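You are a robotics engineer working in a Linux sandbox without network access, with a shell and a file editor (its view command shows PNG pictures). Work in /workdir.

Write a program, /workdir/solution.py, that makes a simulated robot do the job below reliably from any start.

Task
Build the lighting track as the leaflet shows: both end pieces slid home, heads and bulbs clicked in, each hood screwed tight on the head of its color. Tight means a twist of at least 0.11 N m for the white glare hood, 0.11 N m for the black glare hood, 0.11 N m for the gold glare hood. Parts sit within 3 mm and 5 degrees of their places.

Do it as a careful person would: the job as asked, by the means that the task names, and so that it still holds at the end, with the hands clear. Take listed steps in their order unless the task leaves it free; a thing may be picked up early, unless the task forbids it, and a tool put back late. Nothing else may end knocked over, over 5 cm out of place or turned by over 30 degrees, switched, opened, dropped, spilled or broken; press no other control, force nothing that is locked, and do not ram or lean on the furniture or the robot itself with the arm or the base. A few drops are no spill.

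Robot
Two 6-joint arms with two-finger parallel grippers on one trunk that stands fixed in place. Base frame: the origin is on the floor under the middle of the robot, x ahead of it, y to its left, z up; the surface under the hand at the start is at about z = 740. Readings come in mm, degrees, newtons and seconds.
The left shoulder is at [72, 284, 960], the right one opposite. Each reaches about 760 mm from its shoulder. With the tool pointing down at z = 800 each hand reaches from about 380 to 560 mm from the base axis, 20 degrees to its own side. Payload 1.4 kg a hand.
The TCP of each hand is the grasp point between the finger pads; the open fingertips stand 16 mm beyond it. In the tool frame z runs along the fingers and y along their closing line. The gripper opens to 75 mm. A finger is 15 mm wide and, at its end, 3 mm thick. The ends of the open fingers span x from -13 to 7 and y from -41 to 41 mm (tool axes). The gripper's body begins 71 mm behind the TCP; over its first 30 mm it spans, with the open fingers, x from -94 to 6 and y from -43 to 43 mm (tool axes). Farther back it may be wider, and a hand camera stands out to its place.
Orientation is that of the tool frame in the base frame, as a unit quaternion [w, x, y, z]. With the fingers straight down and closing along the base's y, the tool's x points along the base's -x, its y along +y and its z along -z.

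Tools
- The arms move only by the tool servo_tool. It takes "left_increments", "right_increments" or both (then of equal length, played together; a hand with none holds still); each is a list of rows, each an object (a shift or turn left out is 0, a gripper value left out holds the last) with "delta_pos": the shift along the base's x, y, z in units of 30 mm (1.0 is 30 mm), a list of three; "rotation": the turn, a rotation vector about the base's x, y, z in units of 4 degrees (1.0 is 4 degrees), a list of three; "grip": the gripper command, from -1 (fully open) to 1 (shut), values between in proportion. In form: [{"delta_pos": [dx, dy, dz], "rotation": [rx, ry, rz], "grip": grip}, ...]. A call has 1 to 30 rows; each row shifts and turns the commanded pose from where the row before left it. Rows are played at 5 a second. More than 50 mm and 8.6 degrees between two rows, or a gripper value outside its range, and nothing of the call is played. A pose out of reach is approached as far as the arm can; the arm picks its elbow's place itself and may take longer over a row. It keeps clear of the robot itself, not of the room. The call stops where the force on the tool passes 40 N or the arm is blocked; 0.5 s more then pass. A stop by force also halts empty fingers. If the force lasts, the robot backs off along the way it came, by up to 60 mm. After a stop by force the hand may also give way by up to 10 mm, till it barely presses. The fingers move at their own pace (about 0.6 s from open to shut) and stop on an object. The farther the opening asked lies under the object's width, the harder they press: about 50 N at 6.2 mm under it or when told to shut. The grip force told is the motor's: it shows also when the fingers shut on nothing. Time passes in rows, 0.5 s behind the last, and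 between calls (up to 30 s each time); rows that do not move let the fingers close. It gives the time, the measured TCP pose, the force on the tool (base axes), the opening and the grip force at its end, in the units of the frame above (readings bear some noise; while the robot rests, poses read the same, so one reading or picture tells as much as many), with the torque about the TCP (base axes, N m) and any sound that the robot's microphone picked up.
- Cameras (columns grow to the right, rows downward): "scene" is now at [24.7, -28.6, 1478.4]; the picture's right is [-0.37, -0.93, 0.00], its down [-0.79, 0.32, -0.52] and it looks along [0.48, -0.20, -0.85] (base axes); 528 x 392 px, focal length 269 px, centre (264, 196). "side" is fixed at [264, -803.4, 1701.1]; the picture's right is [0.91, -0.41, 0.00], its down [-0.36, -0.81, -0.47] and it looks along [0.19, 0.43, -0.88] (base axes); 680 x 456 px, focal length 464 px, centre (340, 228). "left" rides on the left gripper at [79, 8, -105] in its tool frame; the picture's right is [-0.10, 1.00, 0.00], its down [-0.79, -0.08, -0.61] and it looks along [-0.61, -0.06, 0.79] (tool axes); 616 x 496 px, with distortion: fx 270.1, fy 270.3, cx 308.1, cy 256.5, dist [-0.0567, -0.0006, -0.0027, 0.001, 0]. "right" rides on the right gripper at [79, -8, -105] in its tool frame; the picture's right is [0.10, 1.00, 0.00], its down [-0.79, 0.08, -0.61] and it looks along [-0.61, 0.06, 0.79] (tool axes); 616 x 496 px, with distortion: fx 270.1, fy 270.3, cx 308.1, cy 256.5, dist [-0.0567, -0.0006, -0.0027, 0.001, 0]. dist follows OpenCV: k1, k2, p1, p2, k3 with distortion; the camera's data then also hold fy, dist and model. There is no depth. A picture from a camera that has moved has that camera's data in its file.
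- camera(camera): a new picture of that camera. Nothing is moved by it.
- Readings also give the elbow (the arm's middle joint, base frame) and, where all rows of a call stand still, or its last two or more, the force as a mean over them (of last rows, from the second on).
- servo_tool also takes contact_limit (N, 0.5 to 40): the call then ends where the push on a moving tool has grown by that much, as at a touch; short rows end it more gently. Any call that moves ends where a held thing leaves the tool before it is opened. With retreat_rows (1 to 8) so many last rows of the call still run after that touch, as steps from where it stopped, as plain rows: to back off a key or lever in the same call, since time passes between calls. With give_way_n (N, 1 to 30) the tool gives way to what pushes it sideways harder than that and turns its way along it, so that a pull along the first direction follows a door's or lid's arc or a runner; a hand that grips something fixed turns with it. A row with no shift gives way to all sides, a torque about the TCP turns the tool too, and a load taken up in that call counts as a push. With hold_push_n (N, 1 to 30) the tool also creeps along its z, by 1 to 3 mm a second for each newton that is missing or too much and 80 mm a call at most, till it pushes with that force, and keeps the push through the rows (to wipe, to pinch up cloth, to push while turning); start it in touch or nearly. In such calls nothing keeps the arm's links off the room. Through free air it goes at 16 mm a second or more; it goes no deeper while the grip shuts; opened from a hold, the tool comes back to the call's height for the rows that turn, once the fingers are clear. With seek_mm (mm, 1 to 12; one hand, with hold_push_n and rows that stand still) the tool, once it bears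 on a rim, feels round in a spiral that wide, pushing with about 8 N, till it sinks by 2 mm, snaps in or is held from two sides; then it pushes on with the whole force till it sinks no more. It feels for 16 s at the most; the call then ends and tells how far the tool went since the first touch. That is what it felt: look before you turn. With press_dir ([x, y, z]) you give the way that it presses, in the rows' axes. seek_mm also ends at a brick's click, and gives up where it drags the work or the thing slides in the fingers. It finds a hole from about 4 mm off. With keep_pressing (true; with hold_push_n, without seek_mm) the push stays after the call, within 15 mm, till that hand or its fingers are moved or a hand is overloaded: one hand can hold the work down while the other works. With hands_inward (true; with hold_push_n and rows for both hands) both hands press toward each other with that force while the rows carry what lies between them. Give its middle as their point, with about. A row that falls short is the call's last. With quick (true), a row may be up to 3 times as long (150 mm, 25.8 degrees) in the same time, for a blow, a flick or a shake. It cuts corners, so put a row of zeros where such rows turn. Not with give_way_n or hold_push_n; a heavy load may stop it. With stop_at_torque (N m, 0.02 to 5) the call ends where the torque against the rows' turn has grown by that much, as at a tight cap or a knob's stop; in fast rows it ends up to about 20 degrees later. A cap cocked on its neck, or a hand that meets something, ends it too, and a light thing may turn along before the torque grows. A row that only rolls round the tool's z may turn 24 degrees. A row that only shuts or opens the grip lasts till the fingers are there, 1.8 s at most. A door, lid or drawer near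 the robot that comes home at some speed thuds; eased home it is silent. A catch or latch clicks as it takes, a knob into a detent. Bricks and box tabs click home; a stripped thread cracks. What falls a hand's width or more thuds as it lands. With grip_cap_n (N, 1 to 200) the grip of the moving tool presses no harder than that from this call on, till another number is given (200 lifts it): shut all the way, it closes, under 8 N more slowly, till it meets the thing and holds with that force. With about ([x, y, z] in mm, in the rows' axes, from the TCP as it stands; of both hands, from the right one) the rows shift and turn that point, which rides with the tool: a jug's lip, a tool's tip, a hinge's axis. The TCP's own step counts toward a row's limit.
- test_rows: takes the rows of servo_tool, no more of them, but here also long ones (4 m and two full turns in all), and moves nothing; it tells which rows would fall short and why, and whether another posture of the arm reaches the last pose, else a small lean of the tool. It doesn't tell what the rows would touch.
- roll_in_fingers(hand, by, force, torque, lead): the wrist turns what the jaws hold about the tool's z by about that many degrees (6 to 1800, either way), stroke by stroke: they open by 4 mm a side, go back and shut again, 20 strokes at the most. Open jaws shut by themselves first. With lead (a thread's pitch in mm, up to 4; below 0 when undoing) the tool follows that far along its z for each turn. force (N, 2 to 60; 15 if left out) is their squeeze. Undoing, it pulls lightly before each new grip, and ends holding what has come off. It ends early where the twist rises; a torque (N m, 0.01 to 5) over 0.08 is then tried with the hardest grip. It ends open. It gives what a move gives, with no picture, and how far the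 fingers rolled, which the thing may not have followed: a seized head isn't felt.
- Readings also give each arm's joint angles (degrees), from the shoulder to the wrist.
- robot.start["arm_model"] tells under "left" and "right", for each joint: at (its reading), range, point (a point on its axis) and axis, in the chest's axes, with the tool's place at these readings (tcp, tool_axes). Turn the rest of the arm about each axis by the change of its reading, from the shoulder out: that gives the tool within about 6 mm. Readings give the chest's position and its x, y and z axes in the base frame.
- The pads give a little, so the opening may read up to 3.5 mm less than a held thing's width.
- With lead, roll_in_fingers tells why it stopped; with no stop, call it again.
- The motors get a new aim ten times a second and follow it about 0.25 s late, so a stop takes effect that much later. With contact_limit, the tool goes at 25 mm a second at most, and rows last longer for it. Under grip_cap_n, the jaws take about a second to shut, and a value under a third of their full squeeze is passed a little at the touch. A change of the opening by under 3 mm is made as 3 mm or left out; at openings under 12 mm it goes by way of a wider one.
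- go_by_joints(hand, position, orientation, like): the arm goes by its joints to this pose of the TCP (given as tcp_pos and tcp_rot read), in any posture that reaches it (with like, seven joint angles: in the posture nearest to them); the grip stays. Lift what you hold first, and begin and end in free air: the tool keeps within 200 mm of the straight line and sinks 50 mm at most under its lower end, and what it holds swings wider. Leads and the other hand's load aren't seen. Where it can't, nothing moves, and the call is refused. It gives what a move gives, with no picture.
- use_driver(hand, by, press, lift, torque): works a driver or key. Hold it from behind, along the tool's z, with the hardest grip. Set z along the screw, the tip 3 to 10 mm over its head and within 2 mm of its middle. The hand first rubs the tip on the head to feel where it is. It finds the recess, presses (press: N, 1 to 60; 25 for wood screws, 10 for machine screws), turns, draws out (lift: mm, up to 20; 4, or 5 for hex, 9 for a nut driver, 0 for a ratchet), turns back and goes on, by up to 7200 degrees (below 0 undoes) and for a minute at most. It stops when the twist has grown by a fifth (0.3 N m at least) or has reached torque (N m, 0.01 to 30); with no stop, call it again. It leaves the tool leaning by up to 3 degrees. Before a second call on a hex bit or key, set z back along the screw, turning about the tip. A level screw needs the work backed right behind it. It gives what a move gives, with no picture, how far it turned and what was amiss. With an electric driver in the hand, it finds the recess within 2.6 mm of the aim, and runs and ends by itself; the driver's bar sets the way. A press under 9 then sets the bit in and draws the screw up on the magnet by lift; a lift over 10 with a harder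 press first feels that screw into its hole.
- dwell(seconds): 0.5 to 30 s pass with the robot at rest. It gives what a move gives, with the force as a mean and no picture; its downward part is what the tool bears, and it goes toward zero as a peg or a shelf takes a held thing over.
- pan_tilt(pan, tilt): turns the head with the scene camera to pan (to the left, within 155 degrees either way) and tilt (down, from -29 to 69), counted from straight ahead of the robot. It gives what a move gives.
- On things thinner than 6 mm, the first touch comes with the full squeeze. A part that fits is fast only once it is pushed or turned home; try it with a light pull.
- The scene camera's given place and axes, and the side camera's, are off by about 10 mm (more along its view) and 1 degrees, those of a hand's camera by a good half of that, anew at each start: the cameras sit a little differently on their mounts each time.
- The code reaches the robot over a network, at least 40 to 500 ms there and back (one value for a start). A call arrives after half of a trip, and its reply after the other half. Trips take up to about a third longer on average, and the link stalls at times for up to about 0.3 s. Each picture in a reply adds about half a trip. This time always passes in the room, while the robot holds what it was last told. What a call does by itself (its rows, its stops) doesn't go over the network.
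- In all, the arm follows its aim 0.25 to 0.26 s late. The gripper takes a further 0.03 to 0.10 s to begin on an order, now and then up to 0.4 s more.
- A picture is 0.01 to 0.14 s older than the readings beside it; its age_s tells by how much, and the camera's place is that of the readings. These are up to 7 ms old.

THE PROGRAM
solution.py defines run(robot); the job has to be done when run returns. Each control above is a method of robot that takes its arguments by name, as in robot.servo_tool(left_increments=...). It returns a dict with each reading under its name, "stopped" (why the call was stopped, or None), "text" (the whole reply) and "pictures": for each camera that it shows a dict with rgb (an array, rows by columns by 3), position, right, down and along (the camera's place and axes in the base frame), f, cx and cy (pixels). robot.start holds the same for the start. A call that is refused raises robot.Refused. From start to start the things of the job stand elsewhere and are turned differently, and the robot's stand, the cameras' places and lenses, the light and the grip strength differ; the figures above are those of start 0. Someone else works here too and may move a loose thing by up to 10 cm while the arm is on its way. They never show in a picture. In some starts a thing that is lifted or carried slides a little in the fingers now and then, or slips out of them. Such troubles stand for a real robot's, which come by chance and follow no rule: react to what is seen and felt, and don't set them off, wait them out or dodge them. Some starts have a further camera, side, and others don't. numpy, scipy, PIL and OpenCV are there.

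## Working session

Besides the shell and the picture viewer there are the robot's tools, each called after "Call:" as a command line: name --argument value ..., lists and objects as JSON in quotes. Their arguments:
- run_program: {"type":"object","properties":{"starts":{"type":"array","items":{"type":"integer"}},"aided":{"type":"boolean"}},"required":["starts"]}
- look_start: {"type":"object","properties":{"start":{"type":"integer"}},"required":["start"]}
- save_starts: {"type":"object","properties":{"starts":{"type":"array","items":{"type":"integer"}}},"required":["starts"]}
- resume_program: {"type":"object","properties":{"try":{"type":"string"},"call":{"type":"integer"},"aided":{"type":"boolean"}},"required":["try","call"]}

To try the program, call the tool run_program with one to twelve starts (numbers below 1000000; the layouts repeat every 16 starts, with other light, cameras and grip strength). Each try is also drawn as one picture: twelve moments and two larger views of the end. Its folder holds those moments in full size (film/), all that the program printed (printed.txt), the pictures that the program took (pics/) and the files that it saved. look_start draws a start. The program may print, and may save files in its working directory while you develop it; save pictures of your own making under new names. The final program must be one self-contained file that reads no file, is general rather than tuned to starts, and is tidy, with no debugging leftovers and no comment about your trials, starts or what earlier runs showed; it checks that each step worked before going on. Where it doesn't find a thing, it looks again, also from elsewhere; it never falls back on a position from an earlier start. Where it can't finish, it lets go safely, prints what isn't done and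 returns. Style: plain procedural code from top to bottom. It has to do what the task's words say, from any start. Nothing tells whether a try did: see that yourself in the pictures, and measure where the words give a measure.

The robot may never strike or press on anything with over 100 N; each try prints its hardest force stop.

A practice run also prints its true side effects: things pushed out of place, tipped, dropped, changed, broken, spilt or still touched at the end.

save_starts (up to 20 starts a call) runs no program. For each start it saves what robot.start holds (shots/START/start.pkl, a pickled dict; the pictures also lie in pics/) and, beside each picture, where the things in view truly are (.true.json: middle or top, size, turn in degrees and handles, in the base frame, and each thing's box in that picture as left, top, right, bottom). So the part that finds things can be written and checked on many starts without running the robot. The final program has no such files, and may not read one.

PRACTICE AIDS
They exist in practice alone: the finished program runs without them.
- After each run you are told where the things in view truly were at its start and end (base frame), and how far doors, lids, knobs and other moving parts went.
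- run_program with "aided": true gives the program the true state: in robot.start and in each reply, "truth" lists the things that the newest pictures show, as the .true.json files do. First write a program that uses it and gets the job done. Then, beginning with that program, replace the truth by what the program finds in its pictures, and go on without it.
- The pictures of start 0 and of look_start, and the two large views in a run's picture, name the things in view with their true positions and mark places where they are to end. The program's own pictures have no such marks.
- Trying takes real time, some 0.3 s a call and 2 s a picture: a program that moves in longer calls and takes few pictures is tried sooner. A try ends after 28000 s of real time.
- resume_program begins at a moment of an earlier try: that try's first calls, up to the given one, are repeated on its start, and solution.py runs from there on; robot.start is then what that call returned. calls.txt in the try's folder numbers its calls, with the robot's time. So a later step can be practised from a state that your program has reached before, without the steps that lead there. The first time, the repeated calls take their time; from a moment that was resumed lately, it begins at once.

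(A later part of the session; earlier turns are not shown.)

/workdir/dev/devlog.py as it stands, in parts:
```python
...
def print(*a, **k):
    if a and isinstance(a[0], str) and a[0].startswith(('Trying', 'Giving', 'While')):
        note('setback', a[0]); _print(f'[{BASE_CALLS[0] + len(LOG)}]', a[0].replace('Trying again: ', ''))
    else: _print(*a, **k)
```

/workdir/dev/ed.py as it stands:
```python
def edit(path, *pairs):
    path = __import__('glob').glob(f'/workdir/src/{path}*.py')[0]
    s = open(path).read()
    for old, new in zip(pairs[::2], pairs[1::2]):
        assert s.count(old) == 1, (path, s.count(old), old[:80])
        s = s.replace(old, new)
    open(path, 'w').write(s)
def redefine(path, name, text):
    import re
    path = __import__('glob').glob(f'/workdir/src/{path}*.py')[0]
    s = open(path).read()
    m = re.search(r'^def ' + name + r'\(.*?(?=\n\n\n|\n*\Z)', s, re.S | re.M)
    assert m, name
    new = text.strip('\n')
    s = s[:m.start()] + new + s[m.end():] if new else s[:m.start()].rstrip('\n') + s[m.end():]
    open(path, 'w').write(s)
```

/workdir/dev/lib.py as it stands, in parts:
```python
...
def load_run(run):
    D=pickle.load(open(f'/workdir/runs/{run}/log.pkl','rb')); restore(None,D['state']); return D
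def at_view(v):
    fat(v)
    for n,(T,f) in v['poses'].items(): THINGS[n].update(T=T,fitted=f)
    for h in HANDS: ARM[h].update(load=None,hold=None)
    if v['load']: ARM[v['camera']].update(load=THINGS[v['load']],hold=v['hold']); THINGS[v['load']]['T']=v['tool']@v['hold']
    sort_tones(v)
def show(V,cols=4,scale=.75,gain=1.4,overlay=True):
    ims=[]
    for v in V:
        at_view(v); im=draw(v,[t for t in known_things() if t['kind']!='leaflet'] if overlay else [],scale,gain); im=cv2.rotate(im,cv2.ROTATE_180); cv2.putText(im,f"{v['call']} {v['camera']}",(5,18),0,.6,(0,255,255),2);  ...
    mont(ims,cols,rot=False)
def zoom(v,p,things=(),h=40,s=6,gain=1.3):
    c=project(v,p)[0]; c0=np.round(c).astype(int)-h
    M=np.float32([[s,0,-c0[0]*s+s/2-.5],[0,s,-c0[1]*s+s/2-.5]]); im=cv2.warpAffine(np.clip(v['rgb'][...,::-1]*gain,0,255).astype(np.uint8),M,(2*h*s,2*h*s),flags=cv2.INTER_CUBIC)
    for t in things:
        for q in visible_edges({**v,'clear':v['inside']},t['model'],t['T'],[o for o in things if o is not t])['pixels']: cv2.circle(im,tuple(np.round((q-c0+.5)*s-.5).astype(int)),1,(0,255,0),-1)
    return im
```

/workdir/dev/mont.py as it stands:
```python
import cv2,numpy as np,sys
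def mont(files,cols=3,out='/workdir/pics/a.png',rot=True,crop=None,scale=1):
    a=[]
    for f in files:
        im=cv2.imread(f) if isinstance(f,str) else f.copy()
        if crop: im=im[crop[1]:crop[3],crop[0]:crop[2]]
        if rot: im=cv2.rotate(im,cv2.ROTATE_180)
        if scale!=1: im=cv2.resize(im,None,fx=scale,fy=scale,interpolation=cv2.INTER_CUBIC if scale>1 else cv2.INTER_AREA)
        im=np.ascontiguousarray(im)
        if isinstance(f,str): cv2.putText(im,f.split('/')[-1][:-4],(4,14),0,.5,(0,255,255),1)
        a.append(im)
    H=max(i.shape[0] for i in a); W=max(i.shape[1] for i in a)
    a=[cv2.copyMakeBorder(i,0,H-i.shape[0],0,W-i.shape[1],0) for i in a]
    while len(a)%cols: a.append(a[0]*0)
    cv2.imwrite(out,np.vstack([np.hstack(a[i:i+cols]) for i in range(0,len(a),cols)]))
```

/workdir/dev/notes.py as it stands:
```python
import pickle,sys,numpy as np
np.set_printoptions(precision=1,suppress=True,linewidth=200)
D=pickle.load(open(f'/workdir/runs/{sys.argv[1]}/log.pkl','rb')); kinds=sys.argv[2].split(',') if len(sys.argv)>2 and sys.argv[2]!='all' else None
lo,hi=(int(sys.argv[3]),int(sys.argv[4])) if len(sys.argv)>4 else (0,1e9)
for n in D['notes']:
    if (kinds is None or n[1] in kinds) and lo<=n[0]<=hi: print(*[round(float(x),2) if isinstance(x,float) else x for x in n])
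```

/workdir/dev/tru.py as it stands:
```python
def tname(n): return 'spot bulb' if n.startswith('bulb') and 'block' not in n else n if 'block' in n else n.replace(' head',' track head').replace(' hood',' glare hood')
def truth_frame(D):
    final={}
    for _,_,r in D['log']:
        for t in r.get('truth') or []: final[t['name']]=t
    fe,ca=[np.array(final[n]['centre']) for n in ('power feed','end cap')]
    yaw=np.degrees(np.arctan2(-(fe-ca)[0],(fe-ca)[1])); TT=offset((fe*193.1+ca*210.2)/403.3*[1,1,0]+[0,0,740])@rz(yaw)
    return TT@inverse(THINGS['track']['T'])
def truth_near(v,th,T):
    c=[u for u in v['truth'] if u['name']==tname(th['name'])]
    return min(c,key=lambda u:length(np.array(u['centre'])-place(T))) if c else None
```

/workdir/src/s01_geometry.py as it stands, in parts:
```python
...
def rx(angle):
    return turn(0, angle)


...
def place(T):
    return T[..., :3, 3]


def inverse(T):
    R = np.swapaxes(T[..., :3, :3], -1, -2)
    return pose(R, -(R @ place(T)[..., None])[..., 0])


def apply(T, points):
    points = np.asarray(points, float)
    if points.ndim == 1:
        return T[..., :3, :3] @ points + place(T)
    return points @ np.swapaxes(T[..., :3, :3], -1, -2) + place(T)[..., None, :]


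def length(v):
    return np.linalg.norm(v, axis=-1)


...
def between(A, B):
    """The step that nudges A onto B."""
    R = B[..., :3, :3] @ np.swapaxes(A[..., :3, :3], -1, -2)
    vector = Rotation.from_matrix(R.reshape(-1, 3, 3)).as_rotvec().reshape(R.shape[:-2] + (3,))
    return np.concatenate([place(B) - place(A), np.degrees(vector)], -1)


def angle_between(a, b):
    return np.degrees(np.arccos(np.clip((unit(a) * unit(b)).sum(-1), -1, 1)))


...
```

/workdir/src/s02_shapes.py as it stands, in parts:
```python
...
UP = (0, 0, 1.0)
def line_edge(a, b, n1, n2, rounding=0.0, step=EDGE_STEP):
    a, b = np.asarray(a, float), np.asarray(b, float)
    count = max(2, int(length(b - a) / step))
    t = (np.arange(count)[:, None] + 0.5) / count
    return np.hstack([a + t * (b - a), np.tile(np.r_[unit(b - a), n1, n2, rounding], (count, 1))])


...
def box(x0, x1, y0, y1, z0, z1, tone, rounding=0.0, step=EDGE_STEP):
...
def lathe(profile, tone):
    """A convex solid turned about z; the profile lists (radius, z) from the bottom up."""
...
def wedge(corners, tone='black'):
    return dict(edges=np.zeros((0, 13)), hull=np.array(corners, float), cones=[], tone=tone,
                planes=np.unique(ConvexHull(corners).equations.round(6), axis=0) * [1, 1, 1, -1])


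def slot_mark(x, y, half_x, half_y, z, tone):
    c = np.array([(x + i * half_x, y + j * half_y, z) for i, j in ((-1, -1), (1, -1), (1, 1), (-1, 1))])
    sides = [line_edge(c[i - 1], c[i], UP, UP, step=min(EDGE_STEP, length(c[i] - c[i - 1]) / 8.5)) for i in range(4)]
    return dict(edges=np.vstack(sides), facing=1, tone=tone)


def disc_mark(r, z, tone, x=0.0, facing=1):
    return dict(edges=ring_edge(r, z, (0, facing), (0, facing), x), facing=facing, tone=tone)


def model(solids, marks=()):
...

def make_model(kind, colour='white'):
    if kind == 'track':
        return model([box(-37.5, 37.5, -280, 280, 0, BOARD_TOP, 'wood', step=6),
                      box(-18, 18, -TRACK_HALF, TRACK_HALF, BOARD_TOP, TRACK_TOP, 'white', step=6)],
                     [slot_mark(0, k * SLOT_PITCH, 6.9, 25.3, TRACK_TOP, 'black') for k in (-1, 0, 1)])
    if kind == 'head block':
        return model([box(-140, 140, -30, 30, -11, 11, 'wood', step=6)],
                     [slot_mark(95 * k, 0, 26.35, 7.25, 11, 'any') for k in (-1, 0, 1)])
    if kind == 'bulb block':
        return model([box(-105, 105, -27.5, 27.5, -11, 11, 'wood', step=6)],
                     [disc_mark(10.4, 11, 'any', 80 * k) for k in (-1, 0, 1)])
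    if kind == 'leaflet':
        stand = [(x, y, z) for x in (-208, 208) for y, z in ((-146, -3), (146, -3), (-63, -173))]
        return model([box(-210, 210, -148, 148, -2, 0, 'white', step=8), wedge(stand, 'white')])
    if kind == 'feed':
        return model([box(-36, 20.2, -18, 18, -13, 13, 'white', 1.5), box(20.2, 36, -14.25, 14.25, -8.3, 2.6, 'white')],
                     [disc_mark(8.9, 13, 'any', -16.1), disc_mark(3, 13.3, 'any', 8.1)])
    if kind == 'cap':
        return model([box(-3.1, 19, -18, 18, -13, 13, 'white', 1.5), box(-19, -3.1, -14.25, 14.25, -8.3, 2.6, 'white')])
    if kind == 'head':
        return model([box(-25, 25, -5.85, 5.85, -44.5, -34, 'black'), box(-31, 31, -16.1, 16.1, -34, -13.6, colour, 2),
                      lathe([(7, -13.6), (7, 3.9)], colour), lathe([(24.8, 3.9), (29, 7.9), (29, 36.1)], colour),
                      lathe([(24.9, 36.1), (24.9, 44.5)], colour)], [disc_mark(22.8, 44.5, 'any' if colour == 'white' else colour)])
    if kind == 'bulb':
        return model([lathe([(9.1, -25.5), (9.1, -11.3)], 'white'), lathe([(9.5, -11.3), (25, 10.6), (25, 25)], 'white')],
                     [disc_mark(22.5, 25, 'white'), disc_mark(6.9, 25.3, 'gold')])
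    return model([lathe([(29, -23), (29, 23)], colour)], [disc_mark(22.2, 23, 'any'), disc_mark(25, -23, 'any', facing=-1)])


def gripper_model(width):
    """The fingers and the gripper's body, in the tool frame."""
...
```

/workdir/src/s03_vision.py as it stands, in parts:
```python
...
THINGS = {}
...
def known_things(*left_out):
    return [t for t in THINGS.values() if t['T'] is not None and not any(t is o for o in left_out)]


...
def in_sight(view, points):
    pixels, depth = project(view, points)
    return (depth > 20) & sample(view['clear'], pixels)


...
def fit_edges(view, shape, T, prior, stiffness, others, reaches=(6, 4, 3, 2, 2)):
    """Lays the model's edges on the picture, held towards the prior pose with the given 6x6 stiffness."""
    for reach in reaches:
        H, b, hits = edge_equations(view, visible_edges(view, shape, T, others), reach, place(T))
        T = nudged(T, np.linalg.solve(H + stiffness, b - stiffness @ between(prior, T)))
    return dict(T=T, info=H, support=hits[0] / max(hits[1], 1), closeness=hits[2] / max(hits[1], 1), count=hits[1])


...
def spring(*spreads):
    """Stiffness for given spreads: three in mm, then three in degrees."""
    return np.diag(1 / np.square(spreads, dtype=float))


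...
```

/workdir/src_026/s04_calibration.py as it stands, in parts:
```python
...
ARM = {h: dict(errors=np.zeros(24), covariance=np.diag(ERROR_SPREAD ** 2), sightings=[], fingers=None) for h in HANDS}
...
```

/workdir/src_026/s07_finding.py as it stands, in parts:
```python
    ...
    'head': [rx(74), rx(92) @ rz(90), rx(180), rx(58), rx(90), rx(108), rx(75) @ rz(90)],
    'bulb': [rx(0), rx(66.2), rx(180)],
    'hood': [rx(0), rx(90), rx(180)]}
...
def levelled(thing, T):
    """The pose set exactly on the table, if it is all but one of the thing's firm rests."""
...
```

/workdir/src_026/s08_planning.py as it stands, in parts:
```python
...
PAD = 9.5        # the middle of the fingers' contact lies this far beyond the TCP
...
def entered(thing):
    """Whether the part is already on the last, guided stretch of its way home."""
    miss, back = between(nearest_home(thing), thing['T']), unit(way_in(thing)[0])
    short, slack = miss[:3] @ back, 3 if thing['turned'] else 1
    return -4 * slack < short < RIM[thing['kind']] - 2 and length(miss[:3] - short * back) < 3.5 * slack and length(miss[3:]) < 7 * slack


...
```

View /workdir/pics/a.png

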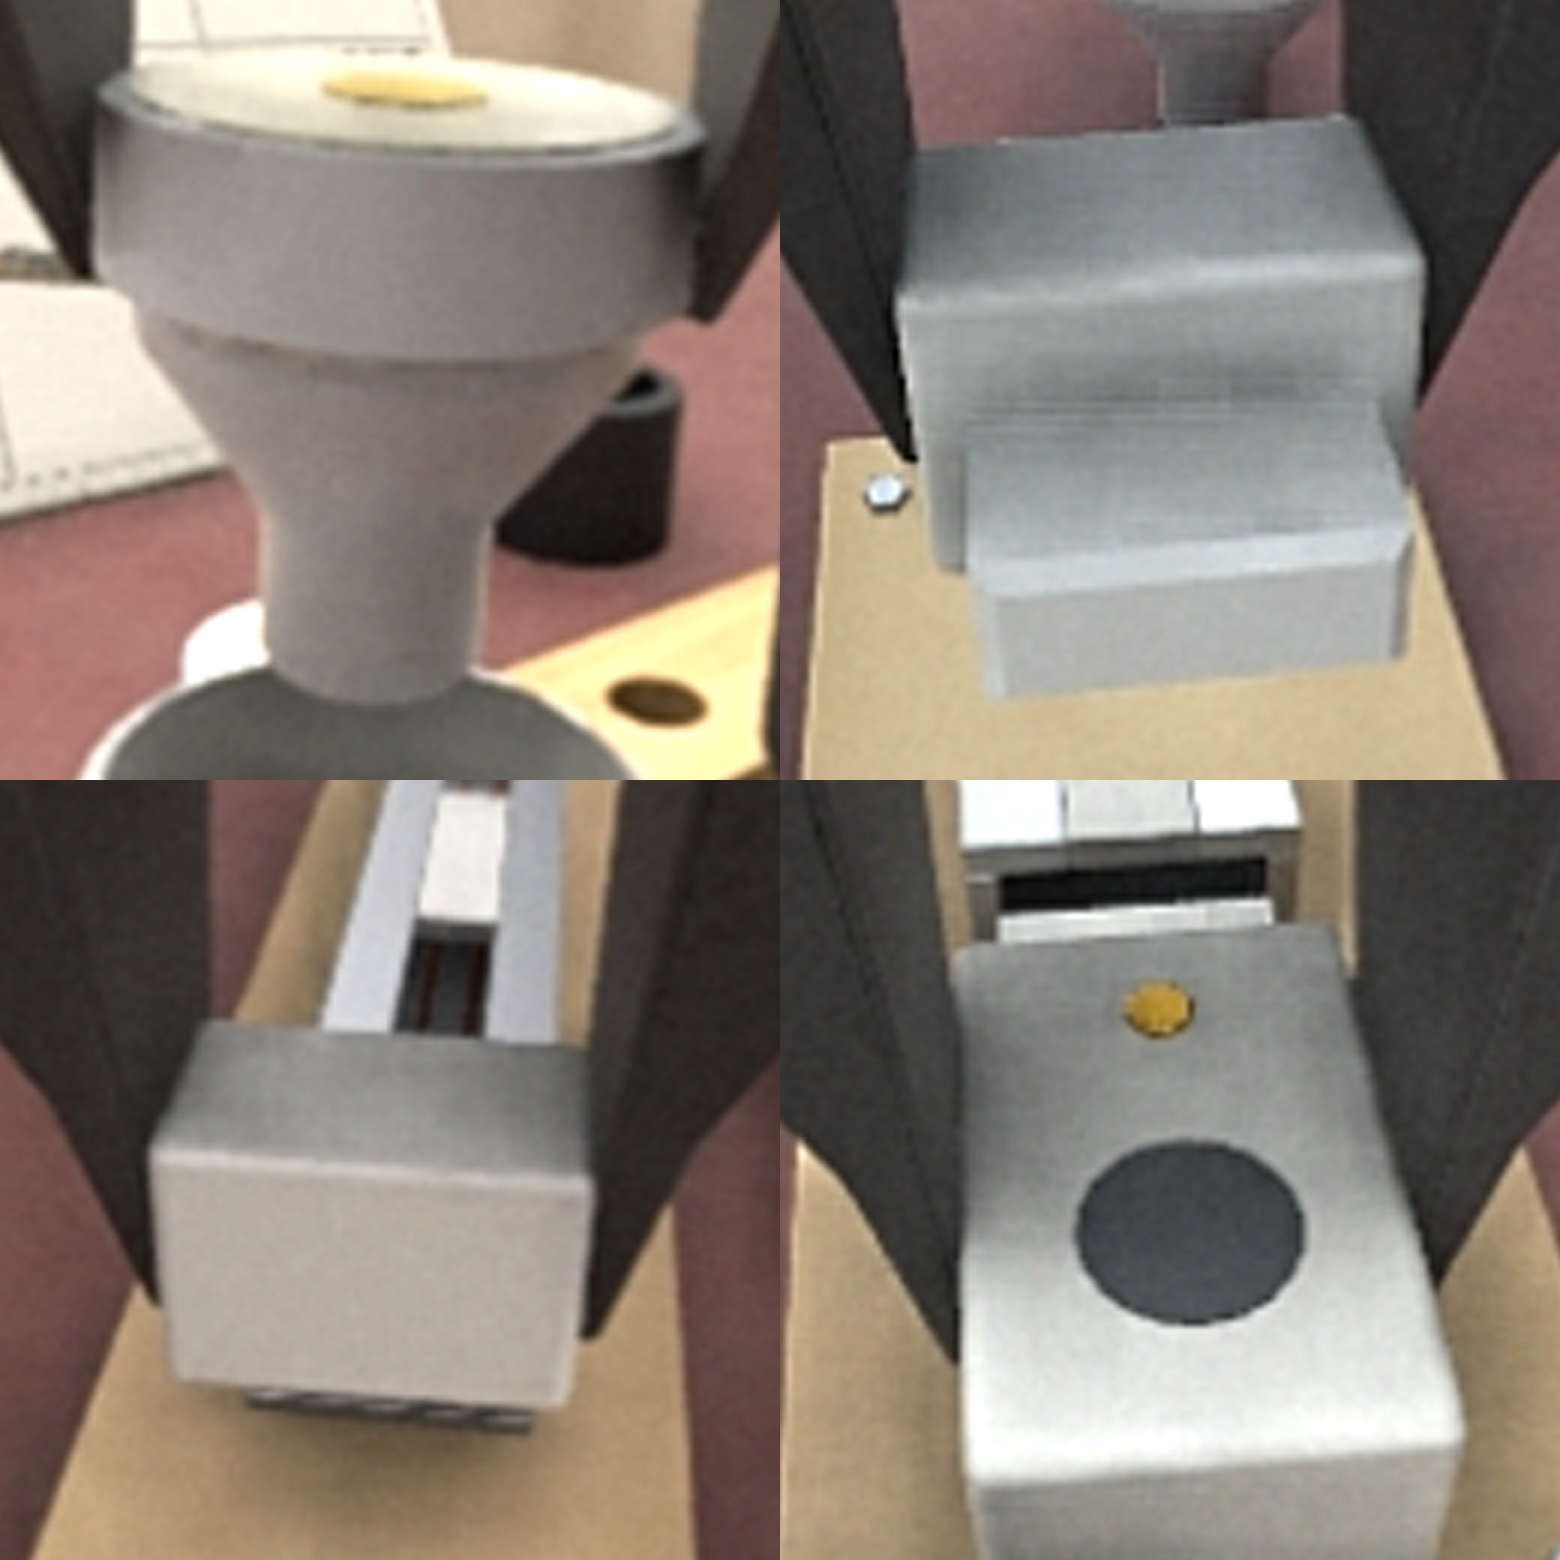

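```bash
cd /workdir && cat > /tmp/e.py <<'EOF'
exec(open('/workdir/dev/ed.py').read())
edit('s02', '''def slot_mark(''', '''def faceted(corners, tone):
    """A wedge whose edges show."""
    solid = wedge(corners, tone)
    planes, corners = solid['planes'], solid['hull']
    on = abs(corners @ planes[:, :3].T - planes[:, 3]) < 1e-3
    edges = [line_edge(*corners[on[:, i] & on[:, j]], planes[i, :3], planes[j, :3])
             for i in range(len(planes)) for j in range(i) if (on[:, i] & on[:, j]).sum() == 2]
    return {**solid, 'edges': np.vstack(edges)}


def slot_mark(''')
EOF
python /tmp/e.py; cat > dev/t43.py <<'EOF'
exec(open('/workdir/dev/lib.py').read())
kind=sys.argv[1]
def tongue(root,tip,p):
    b=np.sign(tip-root)*p['bl']
    return faceted([(x,s*(p['w']-d),z) for x,d in((root,0),(tip-b,0),(tip,p['bd'])) for s in(1,-1) for z in(p['z0']+d,p['z1']-d)],'white')
def build(p):
    if kind=='cap': return model([box(p['x0'],19,-18,18,-13,13,'white',p['r']),tongue(p['x0'],-19,p)])
    if kind=='feed': return model([box(-36,p['x0'],-18,18,-13,13,'white',p['r']),tongue(p['x0'],36,p)],[disc_mark(p['d1'],13.2,'any',p['c1']),disc_mark(p['d2'],13.3,'any',p['c2'])])
    if kind=='bulb': return model([lathe([(p['rb']-p['cb'],-25.5),(p['rb'],-25.5+p['cb']),(p['rb'],p['z1'])],'white'),lathe([(p['rb'],p['z1']),(p['r2'],p['z2']),(p['r2'],p['z3'])],'white'),lathe([(25,p['z3']),(25,p['z4']),(p['r5'],p['z5'])],'white')],[disc_mark(p['rl'],p['zl'],'white'),disc_mark(6.9,p['zl']+.2,'gold')])
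P=dict(cap=dict(x0=-3.1,r=1.5,w=14.25,z0=-8.3,z1=2.6,bl=1.7,bd=1.5),feed=dict(x0=20.2,r=1.5,w=14.25,z0=-8.3,z1=2.6,bl=1.7,bd=1.5,d1=8.9,c1=-16.1,d2=3,c2=8.1),
  bulb=dict(rb=9.3,cb=1.,z1=-11.3,r2=22,z2=6.5,z3=10.6,z4=23.7,r5=23.8,z5=24.7,rl=22.5,zl=25.1))[kind]
S=[]
for run in sorted(glob.glob('/workdir/runs/026_*')):
    D=load_run(run.split('/')[-1])
    for v in D['views']:
        for n,(T,f) in v['poses'].items():
            if THINGS[n]['kind']!=kind or T is None or f: continue
            held=v['load']==n
            if held: T=v['tool']@v['hold']
            if length(place(T)-place(v['T']))>215: continue
            at_view(v); th=THINGS[n]; th['T']=T
            if entered(th) or not (held or in_sight(v,place(T))): continue
            if held: vv={**v,'clear':v['inside']}; others=[dict(model=gripper_model(v['width']),T=v['tool'])]; st=spring(3,3,3,2,2,2)
            else: vv=dict(v); others=[dict(t) for t in known_things(th)]; st=spring(3,3,1.5,.1,.1,3); T=levelled(th,T)
            vv.pop('tones'); m=build(P); fit=fit_edges(vv,m,T,T,st,others,(6,4,3,2,2,2))
            if fit['support']>.62 and fit['count']>40: S.append([vv,fit['T'],T,st,others,held])
S=S[::max(1,len(S)//36)]; print(len(S),sum(s[5] for s in S))
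def score(p,keep=False):
    m=build(p); out=[]
    for s in S:
        fit=fit_edges(s[0],m,s[1],s[2],s[3],s[4],(2.5,2,2)); out.append(fit['closeness'])
        if keep: s[1]=fit['T']
    return np.mean(out)
best=score(P,True); print(best)
for step in(.6,.4,.25,.15):
    for k in P:
        for d in(step,-step):
            for _ in range(4):
                q={**P,k:P[k]+d}
                if k in('cb','bl','bd','r') and q[k]<.2: break
                sc=score(q)
                if sc<=best+2e-4: break
                P=q; best=score(P,True)
    print(round(best,3),{k:round(x,2) for k,x in P.items()},flush=True)
EOF
export OMP_NUM_THREADS=1; (timeout 560 python dev/t43.py bulb > /tmp/o1 2>&1 & (timeout 280 python dev/t43.py cap; timeout 280 python dev/t43.py feed) > /tmp/o2 2>&1; wait; cat /tmp/o1 /tmp/o2)
```

```text
22 10
0.5455097780674325
0.709 {'rb': 9.9, 'cb': 1.6, 'z1': -11.9, 'r2': 22.6, 'z2': 6.5, 'z3': 10.0, 'z4': 24.3, 'r5': 25.0, 'z5': 24.7, 'rl': 22.5, 'zl': 25.1}
/workdir/src/s02_shapes.py:155: RuntimeWarning: divide by zero encountered in scalar divide
  cosine = (r0 - nz * (eye[2] - z0) / nr) / max(np.hypot(eye[0], eye[1]), 1e-6)
0.732 {'rb': 10.3, 'cb': 1.6, 'z1': -11.5, 'r2': 22.6, 'z2': 6.5, 'z3': 10.4, 'z4': 24.3, 'r5': 25.0, 'z5': 24.7, 'rl': 22.5, 'zl': 25.5}
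0.746 {'rb': 10.05, 'cb': 1.35, 'z1': -11.25, 'r2': 22.6, 'z2': 6.5, 'z3': 10.4, 'z4': 24.55, 'r5': 25.0, 'z5': 24.7, 'rl': 22.5, 'zl': 25.5}
0.747 {'rb': 10.2, 'cb': 1.35, 'z1': -11.25, 'r2': 22.6, 'z2': 6.35, 'z3': 10.4, 'z4': 24.55, 'r5': 25.0, 'z5': 24.7, 'rl': 22.5, 'zl': 25.5}
47 26
0.6551474282053317
0.697 {'x0': -3.1, 'r': 1.5, 'w': 14.25, 'z0': -9.5, 'z1': 3.2, 'bl': 1.7, 'bd': 1.5}
0.705 {'x0': -3.1, 'r': 1.5, 'w': 14.25, 'z0': -9.1, 'z1': 3.2, 'bl': 1.7, 'bd': 1.5}
0.707 {'x0': -3.1, 'r': 1.5, 'w': 14.25, 'z0': -9.1, 'z1': 3.2, 'bl': 1.7, 'bd': 1.5}
0.719 {'x0': -3.25, 'r': 1.8, 'w': 14.1, 'z0': -8.95, 'z1': 3.35, 'bl': 1.7, 'bd': 1.5}
43 31
0.7291935167149777
0.77 {'x0': 20.2, 'r': 2.1, 'w': 14.25, 'z0': -9.5, 'z1': 2.6, 'bl': 1.7, 'bd': 1.5, 'd1': 8.9, 'c1': -15.5, 'd2': 3, 'c2': 8.1}
0.78 {'x0': 20.2, 'r': 2.1, 'w': 14.25, 'z0': -9.5, 'z1': 2.6, 'bl': 1.7, 'bd': 1.5, 'd1': 8.9, 'c1': -15.5, 'd2': 3, 'c2': 8.1}
0.791 {'x0': 20.2, 'r': 2.35, 'w': 14.0, 'z0': -9.25, 'z1': 2.6, 'bl': 1.7, 'bd': 1.5, 'd1': 8.9, 'c1': -15.5, 'd2': 3, 'c2': 8.1}
0.796 {'x0': 20.35, 'r': 2.8, 'w': 14.0, 'z0': -9.25, 'z1': 2.6, 'bl': 1.7, 'bd': 1.5, 'd1': 8.9, 'c1': -15.5, 'd2': 3, 'c2': 8.1}
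```

```bash
cd /workdir && cat > /tmp/e.py <<'EOF'
exec(open('/workdir/dev/ed.py').read())
edit('s02', '''def make_model(''', '''def tongue(root, tip):
    """An end piece's tongue, which is bevelled at its tip."""
    sections = ((root, 0), (tip - 1.7 * np.sign(tip), 0), (tip, 1.5))
    return faceted([(x, a * (14.1 - less), b * (6.1 - less) - 3) for x, less in sections for a in (1, -1) for b in (-1, 1)], 'white')


def make_model(''',
'''[box(-36, 20.2, -18, 18, -13, 13, 'white', 1.5), box(20.2, 36, -14.25, 14.25, -8.3, 2.6, 'white')],
                     [disc_mark(8.9, 13, 'any', -16.1), disc_mark(3, 13.3, 'any', 8.1)])''',
'''[box(-36, 20.2, -18, 18, -13, 13, 'white', 2), tongue(20.2, 36)],
                     [disc_mark(8.9, 13.2, 'any', -15.6), disc_mark(3, 13.3, 'any', 8.1)])''',
'''[box(-3.1, 19, -18, 18, -13, 13, 'white', 1.5), box(-19, -3.1, -14.25, 14.25, -8.3, 2.6, 'white')]''',
'''[box(-3.1, 19, -18, 18, -13, 13, 'white', 2), tongue(-3.1, -19)]''',
'''[lathe([(9.1, -25.5), (9.1, -11.3)], 'white'), lathe([(9.5, -11.3), (25, 10.6), (25, 25)], 'white')],
                     [disc_mark(22.5, 25, 'white'), disc_mark(6.9, 25.3, 'gold')])''',
'''[lathe([(8.8, -25.5), (10.1, -24.1), (10.1, -11.3)], 'white'),
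                      lathe([(10.1, -11.3), (22.6, 6.4), (22.6, 10.4)], 'white'), lathe([(25, 10.4), (25, 24.6)], 'white')],
                     [disc_mark(22.5, 25.4, 'white'), disc_mark(6.9, 25.6, 'gold')])''')
edit('s07','rx(66.2)','rx(66.6)')
s=open('/workdir/dev/t43.py').read()
s=s.replace("P=dict(cap","""    if kind=='head': return model([faceted([(a*(p['tl']-d),b*(p['tw']-d),z) for z,d in((p['tz'],p['bd']),(p['tz']+p['bl'],0),(p['a0'],0)) for a in(1,-1) for b in(1,-1)],'black'),box(-p['al'],p['al'],-p['aw'],p['aw'],p['a0'],p['a1'],'white',p['r']),lathe([(p['rs'],p['a1']),(p['rs'],p['c0'])],'white'),lathe([(p['r0'],p['c0']),(29,p['c1']),(29,p['c2'])],'white'),lathe([(p['rc'],p['c2']),(p['rc'],44.5)],'white')],[disc_mark(p['ri'],44.5,'any')])
    if kind=='hood': return model([lathe([(29-p['cb'],-23),(29,-23+p['cb']),(29,p['zt']-p['bl']),(29-p['bl'],p['zt'])],'white')],[disc_mark(p['ri'],p['zt'],'any')])
P=dict(hood=dict(cb=.5,bl=.5,zt=23,ri=22.2),head=dict(tl=25,tw=5.85,tz=-44.5,bd=1.2,bl=1.2,a0=-34,a1=-13.6,al=31,aw=16.1,r=2,rs=7,c0=3.9,r0=24.8,c1=7.9,c2=36.1,rc=24.9,ri=22.8),cap""")
open('/workdir/dev/t43.py','w').write(s)
EOF
python /tmp/e.py; export OMP_NUM_THREADS=1; (timeout 560 python dev/t43.py head > /tmp/o1 2>&1 & (timeout 280 python dev/t43.py hood;python dev/t29.py bulb 026_start0 026_start2;  python dev/t29.py e 026_start1 026_start14; python dev/t29.py cap 026_start0 026_start2 026_start3 026_start6) > /tmp/o2 2>&1; wait; cat /tmp/o1 /tmp/o2)
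```

```text
Traceback (most recent call last):
  File "/workdir/dev/t43.py", line 16, in <module>
    D=load_run(run.split('/')[-1])
  File "<string>", line 70, in load_run
  File "<string>", line 33, in restore
  File "/workdir/src/s06_survey.py", line 14, in add_things
    THINGS[name] = dict(name=name, kind=kind, colour=colour, model=make_model(kind, colour), T=None, fitted=False, shunned=0.0, turned=0.0)
                                                                   ~~~~~~~~~~^^^^^^^^^^^^^^
  File "/workdir/src/s02_shapes.py", line 111, in make_model
    return model([box(-36, 20.2, -18, 18, -13, 13, 'white', 2), tongue(20.2, 36)],
                                                                ~~~~~~^^^^^^^^^^
TypeError: tongue() missing 1 required positional argument: 'p'
Traceback (most recent call last):
  File "/workdir/dev/t43.py", line 16, in <module>
    D=load_run(run.split('/')[-1])
  File "<string>", line 70, in load_run
  File "<string>", line 33, in restore
  File "/workdir/src/s06_survey.py", line 14, in add_things
    THINGS[name] = dict(name=name, kind=kind, colour=colour, model=make_model(kind, colour), T=None, fitted=False, shunned=0.0, turned=0.0)
                                                                   ~~~~~~~~~~^^^^^^^^^^^^^^
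  File "/workdir/src/s02_shapes.py", line 111, in make_model
    return model([box(-36, 20.2, -18, 18, -13, 13, 'white', 2), tongue(20.2, 36)],
                                                                ~~~~~~^^^^^^^^^^
TypeError: tongue() missing 1 required positional argument: 'p'
start0 356 r bulb 1 sup 0.71 err [-0.5  0.5  0.2] dyaw 68 tilt 0/1 shift [-0.1 -0.6 -0.3] up 61 see 71
start0 361 r bulb 1 sup 0.77 err [-1.4  1.7  1.6] dyaw 68 tilt 1/1 shift [ 0.9 -1.3 -1.2] up 43 see 70
start0 393 r bulb 2 sup 0.92 err [ 0.9  1.   1.8] dyaw -2 tilt 1/1 shift [-0.4 -1.8 -0.2] up 62 see 28
start0 399 r bulb 2 sup 0.91 err [ 0.5  0.1  1. ] dyaw -2 tilt 1/1 shift [-0.3  0.   0.3] up 43 see 28
start0 405 r bulb 2 sup 0.92 err [ 1.4  1.2  1.5] dyaw -2 tilt 1/0 shift [-0.1 -1.5 -0.1] up 42 see 28
start0 437 r bulb 3 sup 0.86 err [ 1.  -0.1  1.7] dyaw -60 tilt 1/1 shift [-0.4  0.9  0.1] up 60 see 32
start0 443 r bulb 3 sup 0.83 err [ 2.3 -0.7 -0.4] dyaw -61 tilt 1/0 shift [-2.   0.9  1.6] up 41 see 32
start2 384 r bulb 1 sup 0.81 err [ 0.2 -1.3  1.4] dyaw -10 tilt 1/1 shift [ 1.6  1.9 -0.3] up 59 see 49
start2 390 r bulb 1 sup 0.79 err [ 0.  -2.   0.8] dyaw -9 tilt 1/1 shift [ 1.4  1.1 -0.2] up 42 see 49
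9 rms [  1.14   1.16   1.28  43.3    0.48] max [  2.34   2.04   1.83  68.36   0.81]
start1 50 l power feed sup 0.84 err [-0.9  1.5  0.8] dyaw 0 tilt 0/0 shift [ 0.4 -1.3  0.3] up 44 see 40
start1 56 l power feed sup 0.95 err [-1.1  0.7  0.2] dyaw -0 tilt 2/1 shift [ 0.1 -0.9 -0.9] up 1 see 39
start1 62 l power feed sup 0.95 err [-1.   0.4  0.2] dyaw 0 tilt 3/4 shift [-0.2  0.5 -2. ] up 1 see 39
start1 66 l power feed sup 0.96 err [-1.4  0.4  0.8] dyaw -0 tilt 2/1 shift [-0.4 -0.7 -1.3] up 1 see 39
start1 72 l power feed sup 0.96 err [-1.3  0.8  0.6] dyaw 0 tilt 1/1 shift [-1.  -2.7 -0.3] up 1 see 39
start1 101 r end cap sup 0.82 err [-0.6  0.4  1.3] dyaw 0 tilt 1/4 shift [ 0.3 -0.3 -0.1] up 43 see 32
start1 105 r end cap sup 0.81 err [-0.4  0.5  0.6] dyaw 0 tilt 1/3 shift [ 0.   2.1 -0.1] up 2 see 32
start14 56 l power feed sup 0.91 err [ 0.   0.8  1. ] dyaw 0 tilt 1/1 shift [ 0.8  0.1  1.8] up 41 see 39
start14 59 l power feed sup 0.97 err [-0.1  0.2  1.1] dyaw 0 tilt 2/2 shift [-0.  -1.3  1.4] up 2 see 39
start14 82 l power feed sup 0.55 err [ 0.1  0.   1.3] dyaw 0 tilt 2/0 shift [ 0.7 -1.1  1.8] up 1 see 33
start14 102 l end cap sup 0.79 err [ 0.3  0.6  1.5] dyaw -0 tilt 2/3 shift [ 1.2 -0.5  0.7] up 43 see 51
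start14 108 l end cap sup 0.68 err [ 0.1 -0.2  0.1] dyaw 0 tilt 3/4 shift [ 0.6 -0.6  1.3] up 2 see 51
start14 114 l end cap sup 0.65 err [ 0.4  0.   0.5] dyaw -0 tilt 5/6 shift [-1.  -2.3  0.8] up 3 see 51
start14 120 l end cap sup 0.68 err [ 0.3 -0.2  0.3] dyaw -0 tilt 1/2 shift [ 0.5 -0.6  1.5] up 1 see 51
start14 123 l end cap sup 0.65 err [ 0.   0.7  0.8] dyaw -1 tilt 2/3 shift [ 0.5 -0.8  1.2] up 2 see 51
start14 131 l end cap sup 0.63 err [ 0.1 -0.3  0.3] dyaw -0 tilt 4/5 shift [-0.6 -2.3  1. ] up 2 see 51
start14 134 l end cap sup 0.73 err [-0.4 -0.1  1.1] dyaw -0 tilt 4/6 shift [ 2.  -1.3  1.5] up 57 see 51
start14 155 r end cap sup 0.95 err [ 0.2 -0.2  0.6] dyaw 0 tilt 1/2 shift [ 0.5 -0.7  0.1] up 43 see 56
start14 158 r end cap sup 0.93 err [-0.2 -0.   0.2] dyaw 0 tilt 1/0 shift [-0.   0.5  0.3] up 0 see 56
start14 180 l end cap sup 0.39 err [-0.7 -1.   0.2] dyaw 3 tilt 1/1 shift [ 0.4 -0.7  2.1] up 0 see 53
20 rms [ 0.65  0.59  0.79  0.79  1.19] max [ 1.4   1.55  1.45  3.28  2.84]
start0 121 r end cap sup 0.83 err [ 0.1  0.4  0.7] dyaw -1 tilt 2/3 shift [ 1.1  1.4 -0.1] up 42 see 34
start0 125 r end cap sup 0.89 err [ 0.1 -0.5  0.2] dyaw -1 tilt 2/3 shift [-0.1  0.6  0. ] up 1 see 31
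start2 165 r end cap sup 0.97 err [-0.8 -1.2  0.7] dyaw -0 tilt 1/1 shift [-0.8 -0.2  0.3] up 42 see 54
start2 171 r end cap sup 0.96 err [-0.1 -1.2  0.9] dyaw -0 tilt 1/1 shift [-0.6  1.2  1.9] up 1 see 54
start2 175 r end cap sup 0.96 err [ 0.  -1.6  1.2] dyaw -1 tilt 1/1 shift [-0.4  1.1  1.8] up 3 see 54
start3 114 r end cap sup 0.84 err [-0.3  0.1  1. ] dyaw -0 tilt 1/3 shift [ 0.8 -0.   0.2] up 42 see 28
start3 116 r end cap sup 0.77 err [ 0.4  0.1  0.4] dyaw -0 tilt 0/3 shift [ 0.2 -0.6 -0.6] up 2 see 28
start6 92 r end cap sup 0.71 err [-0.   0.2  1.1] dyaw -0 tilt 1/3 shift [-0.2 -0.6 -0.6] up 45 see 52
start6 96 r end cap sup 0.54 err [-0.6  0.5  0.5] dyaw -0 tilt 4/2 shift [-0.4  0.6 -0.7] up 1 see 52
start6 102 r end cap sup 0.62 err [-0.3  0.   0.4] dyaw -0 tilt 6/4 shift [-0.7  1.5 -0.7] up 1 see 44
start6 106 r end cap sup 0.58 err [-0.2  0.8  0.4] dyaw -0 tilt 1/3 shift [-1.6 -0.2 -0.5] up 1 see 52
start6 127 r end cap sup 0.52 err [ 0.  -0.8  0.8] dyaw -0 tilt 17/0 shift [-0.5  2.2 -0.1] up 1 see 7
12 rms [ 0.34  0.78  0.76  0.43  5.08] max [  0.81   1.59   1.24   0.88  16.74]
```

```bash
cd /workdir && sed -i 's/def tongue(root,tip,p)/def tongue2(root,tip,p)/; s/,tongue(p/,tongue2(p/g' dev/t43.py; export OMP_NUM_THREADS=1; (timeout 500 python dev/t43.py head; timeout 200 python dev/t43.py hood) > /tmp/o1 2>&1 & cat > /tmp/t.py <<'EOF'
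exec(open('/workdir/dev/lib.py').read())
ims=[]
for run,call in [('026_start3',111),('026_start1',98),('026_start6',89)]:
    D=load_run(run); v=[v for v in D['views'] if v['call']<=call and v['load']=='end cap'][-1]; at_view(v); h=v['camera']; th=THINGS[v['load']]; print(v['call'],[(u['tilt'],u['centre']) for u in v['truth'] if u['name']=='end cap'])
    mid=apply(inverse(v['hold']),[0,0,PAD]); mid[1]=0; ARM[h]['pinch']=mid
    fing=dict(model=gripper_model(v['width']),T=v['tool'])
    T0=th['T']; f=fit_edges({**v,'clear':v['inside']},th['model'],T0,T0,spring(3,3,3,.01,.01,.01),[fing]); print(f['closeness'],between(T0,f['T']),angle_between(T0[:3,2],UP))
    ims.append(cv2.rotate(zoom(v,place(T0),[{**th,'T':f['T']},fing],h=55,s=5,gain=1.3),cv2.ROTATE_180))
    f=fit_edges({**v,'clear':v['inside']},th['model'],T0,T0,spring(3,3,3,5,5,5),[fing]); print(f['closeness'],between(T0,f['T']))
    ims.append(cv2.rotate(zoom(v,place(T0),[{**th,'T':f['T']},fing],h=55,s=5,gain=1.3),cv2.ROTATE_180))
mont(ims[::2]+ims[1::2],3,rot=False)
EOF
python /tmp/t.py
```

```text
111 [(0, [287.0, 25.0, 807.0])]
0.6333473867825726 [ 0.09  0.38  1.36  0.    0.   -0.  ] 0.7435407418274701
0.6934695533237051 [ 0.16  0.29  1.63  1.42 -0.33 -1.07]
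98 [(0, [417.0, -25.0, 807.0])]
0.7013520426761103 [-0.38  0.15  1.96  0.    0.   -0.  ] 2.199181020603616
0.7106648979629464 [-0.33  0.09  2.07  0.6   0.46 -0.61]
89 [(0, [281.0, -28.0, 805.0])]
0.6394485553991346 [ 1.48 -0.65  0.88 -0.   -0.   -0.  ] 3.5046562679614586
0.7403548442635126 [ 2.53 -1.07  1.63 -0.93 -1.87 -0.46]
```

View /workdir/pics/a.png

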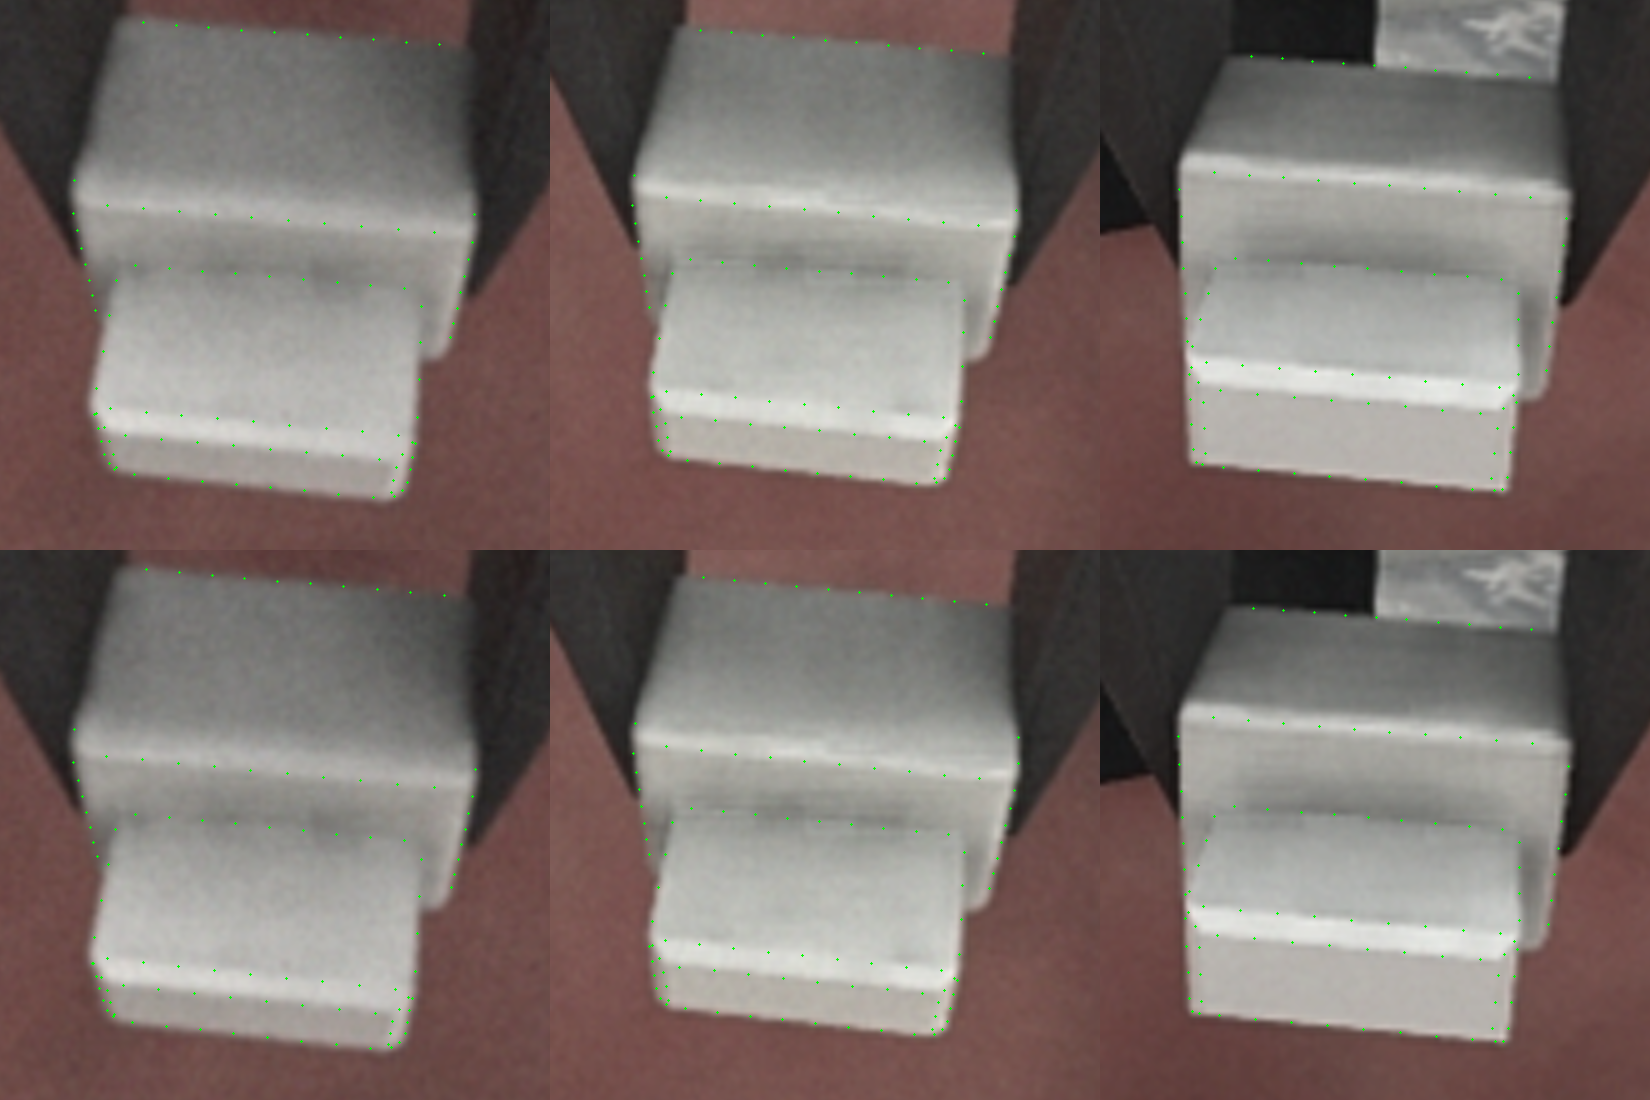

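```bash
cd /workdir && cat /tmp/o1; for s in 1 14 2 6 0 3; do echo start $s; python dev/notes.py 026_start$s slide,leg,seat,setback 0 185 | grep -v head | cut -c1-110 | awk '/slide/{ if ($3<=7 && $3!=3 && $3!=7) next; if ($3==14||$3==18) next } {print}' ; done
```

```text
start 1
38 leg power feed left 1.34 False 5.0
74 slide 3 [-1.4 11.8  0.4  2.7  0.2 -0.2]
77 slide 7 [ 2.8 -1.7  1.3  0.4 -0.  -0.1]
78 slide 10 [ 0.6 -2.9  0.5  0.2 -0.1 -0.3]
81 slide 22 [ 0.5 -3.2  1.3  0.7  0.1 -1.2]
85 seat 0.94 102.0 [-0.8 -0.   0.2 -1.2 -0.7  1.3]
85 leg end cap right 0.98 False 0.0
107 slide 3 [ -0.3 -11.1  -0.4  -2.9   0.    0.7]
110 slide 7 [-0.5 -5.4 -0.8 -2.4  0.2  0.7]
111 slide 10 [-0.9 -5.8 -1.6 -2.5  0.2  0.7]
114 slide 22 [-2.6 -2.5 -3.1 -1.9  0.5  0.5]
118 seat 1.0 36.0 [ 0.1 -0.6 -0.9 -1.7  0.3  0.1]
start 14
44 leg power feed left 0.98 False 0.0
61 slide 3 [ 1.7 14.2  1.3  2.8 -0.  -0.1]
64 slide 7 [ 1.2  7.7  1.3  2.4 -0.1 -0.1]
65 slide 10 [ 0.6  2.7  0.8  1.2 -0.2 -0.3]
68 slide 22 [ 2.5  4.7  2.9  2.2 -0.1 -0.5]
72 seat 0.97 107.0 [ 0.6  2.9 -0.4 -0.6  0.1 -0.9]
72 setback Trying again: the power feed is not fast in its place.
72 leg power feed left 1.17 False 0.59
83 slide 10 [-0.8  1.3  0.2  1.  -0.1 -1.9]
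86 slide 22 [-0.8  3.6 -1.1  1.8  0.3 -1.1]
90 seat 1.0 87.0 [ 0.6  0.4 -0.6  0.7 -0.1 -0.1]
90 leg end cap left 2.21 False 15.0
125 slide 3 [ -0.8 -19.    0.2  -4.4   0.4   0.6]
128 slide 7 [ -2.  -12.7   0.2  -4.4   0.8   0.5]
131 setback Trying again: a pose is out of reach.
141 leg end cap right 2.21 False 15.0
160 slide 3 [ -0.5 -11.6   0.   -2.8  -0.    0.5]
163 slide 7 [ 0.6 -0.3  0.3 -0.7  0.3  0.8]
164 slide 10 [-0.3 -1.   0.2 -0.7  0.1  0.7]
167 slide 22 [-1.2 -2.3 -0.1 -1.4  0.   1.2]
171 seat 0.86 59.0 [ 0.5 -2.  -1.1  2.4 -0.1  1.1]
171 setback Trying again: the end cap is not fast in its place.
171 leg end cap left 2.77 False 12.62
181 slide 10 [ 2.  -0.5  0.6  0.7 -0.6  2. ]
184 slide 22 [-0.5 -0.9 -0.5 -0.2  0.5  1.8]
start 2
58 leg power feed left 17.16 True 45.0
74 setback Trying again: the power feed is not where it was.
79 leg power feed left 9.55 True 45.0
99 leg power feed left 0.98 False 0.0
140 slide 3 [-0.1 15.9  0.8  3.7 -0.1 -0.2]
143 slide 7 [-0.3  3.3 -0.3  1.4  0.1 -0.2]
144 slide 10 [-0.3 -1.2 -0.4  0.2  0.  -0.4]
147 slide 22 [-1.5 -0.7 -0.2  0.8  0.  -0.9]
151 seat 0.96 107.0 [ 0.4 -0.4 -0.3 -1.1 -0.2 -0.1]
151 leg end cap right 2.21 False 15.0
177 slide 3 [ 0.4 -4.7  0.  -1.1  0.   0.6]
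180 slide 7 [ 0.3  0.3 -0.5 -0.3  0.   0.5]
181 slide 10 [-0.3 -0.5 -0.5 -0.5 -0.1  0.5]
184 slide 22 [ 0.1 -1.3 -0.6 -1.3 -0.4  1.1]
start 6
43 leg power feed left 0.98 False 0.0
66 slide 3 [-0.1  9.2  1.5  2.1  0.1 -0.1]
69 slide 7 [ 1.3  2.2  1.3  1.5 -0.  -0.6]
70 slide 10 [ 1.7  0.1  1.2  1.1 -0.1 -0.8]
73 slide 22 [-0.3  2.8 -0.7  2.  -0.1 -0.7]
77 seat 1.0 85.0 [ 0.2  0.5 -0.8  0.9 -0.4 -0.2]
77 leg end cap right 2.75 False 20.0
108 slide 3 [  1.3 -18.9   0.2  -4.6  -0.3   0.2]
111 slide 7 [ 0.8 -7.9  1.  -3.3 -0.4  0.3]
112 slide 10 [ 1.2 -9.   1.1 -3.6 -0.6  0.3]
115 slide 22 [ 1.6 -4.1  1.9 -2.4 -0.7 -0.1]
119 seat 0.99 42.0 [ 0.  -2.6 -0.7 -1.5  0.2  0.2]
119 setback Trying again: the end cap is not fast in its place.
119 leg end cap right 1.72 False 8.5
128 slide 10 [ 0.2 -2.6  1.8 -0.7  0.1 -0.1]
131 slide 22 [-0.9 -1.8 -0.6 -0.6  0.3  0.3]
135 seat 1.0 43.0 [ 0.5 -0.4 -2.2 -0.4 -0.   1. ]
start 0
51 leg power feed right 0.98 False 0.0
77 slide 3 [ 0.5  5.1 -0.6  1.  -0.6 -0.5]
80 slide 7 [ 1.6 -0.8 -0.2  0.2 -0.2 -0.7]
81 slide 10 [-1.9 -3.3 -2.3 -0.2 -0.  -0.6]
84 slide 22 [-0.2 -1.8 -2.5  0.3  0.3 -1.2]
88 seat 1.0 87.0 [ 0.4  0.4 -0.8  0.8 -0.8 -0.1]
88 leg end cap right 11.14 True 45.0
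109 leg end cap right 0.98 False 0.0
127 slide 3 [  2.  -14.7   0.4  -3.2  -0.3   0.6]
130 slide 7 [-0.8 -2.6 -0.6 -1.7  0.   0.4]
131 slide 10 [-0.3 -2.6 -0.3 -1.4  0.3  0.2]
134 slide 22 [-0.9 -0.5 -1.7 -1.2  0.9 -0.1]
138 seat 0.97 38.0 [-0.  -0.7 -0.8 -2.   0.6 -0.1]
173 seat 0.64 271.0 [-0.7 -0.2  0.2 -0.  -0.4 -0.2]
start 3
43 leg power feed left 0.98 False 0.0
69 slide 3 [-0.2 10.7  0.8  2.6 -0.2 -0.3]
72 slide 7 [-0.2  3.6  1.   1.5 -0.3  0.3]
73 slide 10 [-0.   1.6  1.3  1.  -0.2  0.3]
76 slide 22 [ 0.2  4.   1.6  1.9 -0.3 -0.5]
80 seat 0.94 107.0 [ 0.6  2.6 -0.6  0.3  0.  -0.3]
80 setback Trying again: the power feed is not fast in its place.
80 leg power feed left 1.17 False 0.26
92 slide 10 [-1.3  0.8 -0.9  0.7 -0.5 -0.9]
95 slide 22 [-0.7  3.3 -1.4  2.   0.  -1.3]
99 seat 1.0 86.0 [ 0.6  0.2 -0.6  0.7  0.4 -0.2]
99 leg end cap right 1.19 False 0.0
118 slide 3 [  1.3 -11.9   0.2  -2.5   0.    0.3]
121 slide 7 [ 0.6 -1.3  0.2 -0.8  0.2  0.2]
122 slide 10 [ 1.6 -1.   0.3 -1.  -0.1  0.2]
125 slide 22 [ 0.8  1.  -0.1 -0.7 -0.3  0.2]
129 seat 0.97 40.0 [ 0.1 -0.4 -1.1 -1.4  0.4 -0.1]
168 seat 0.69 287.0 [ 0.4 -0.3 -0.5  0.  -0.2 -0.2]
```

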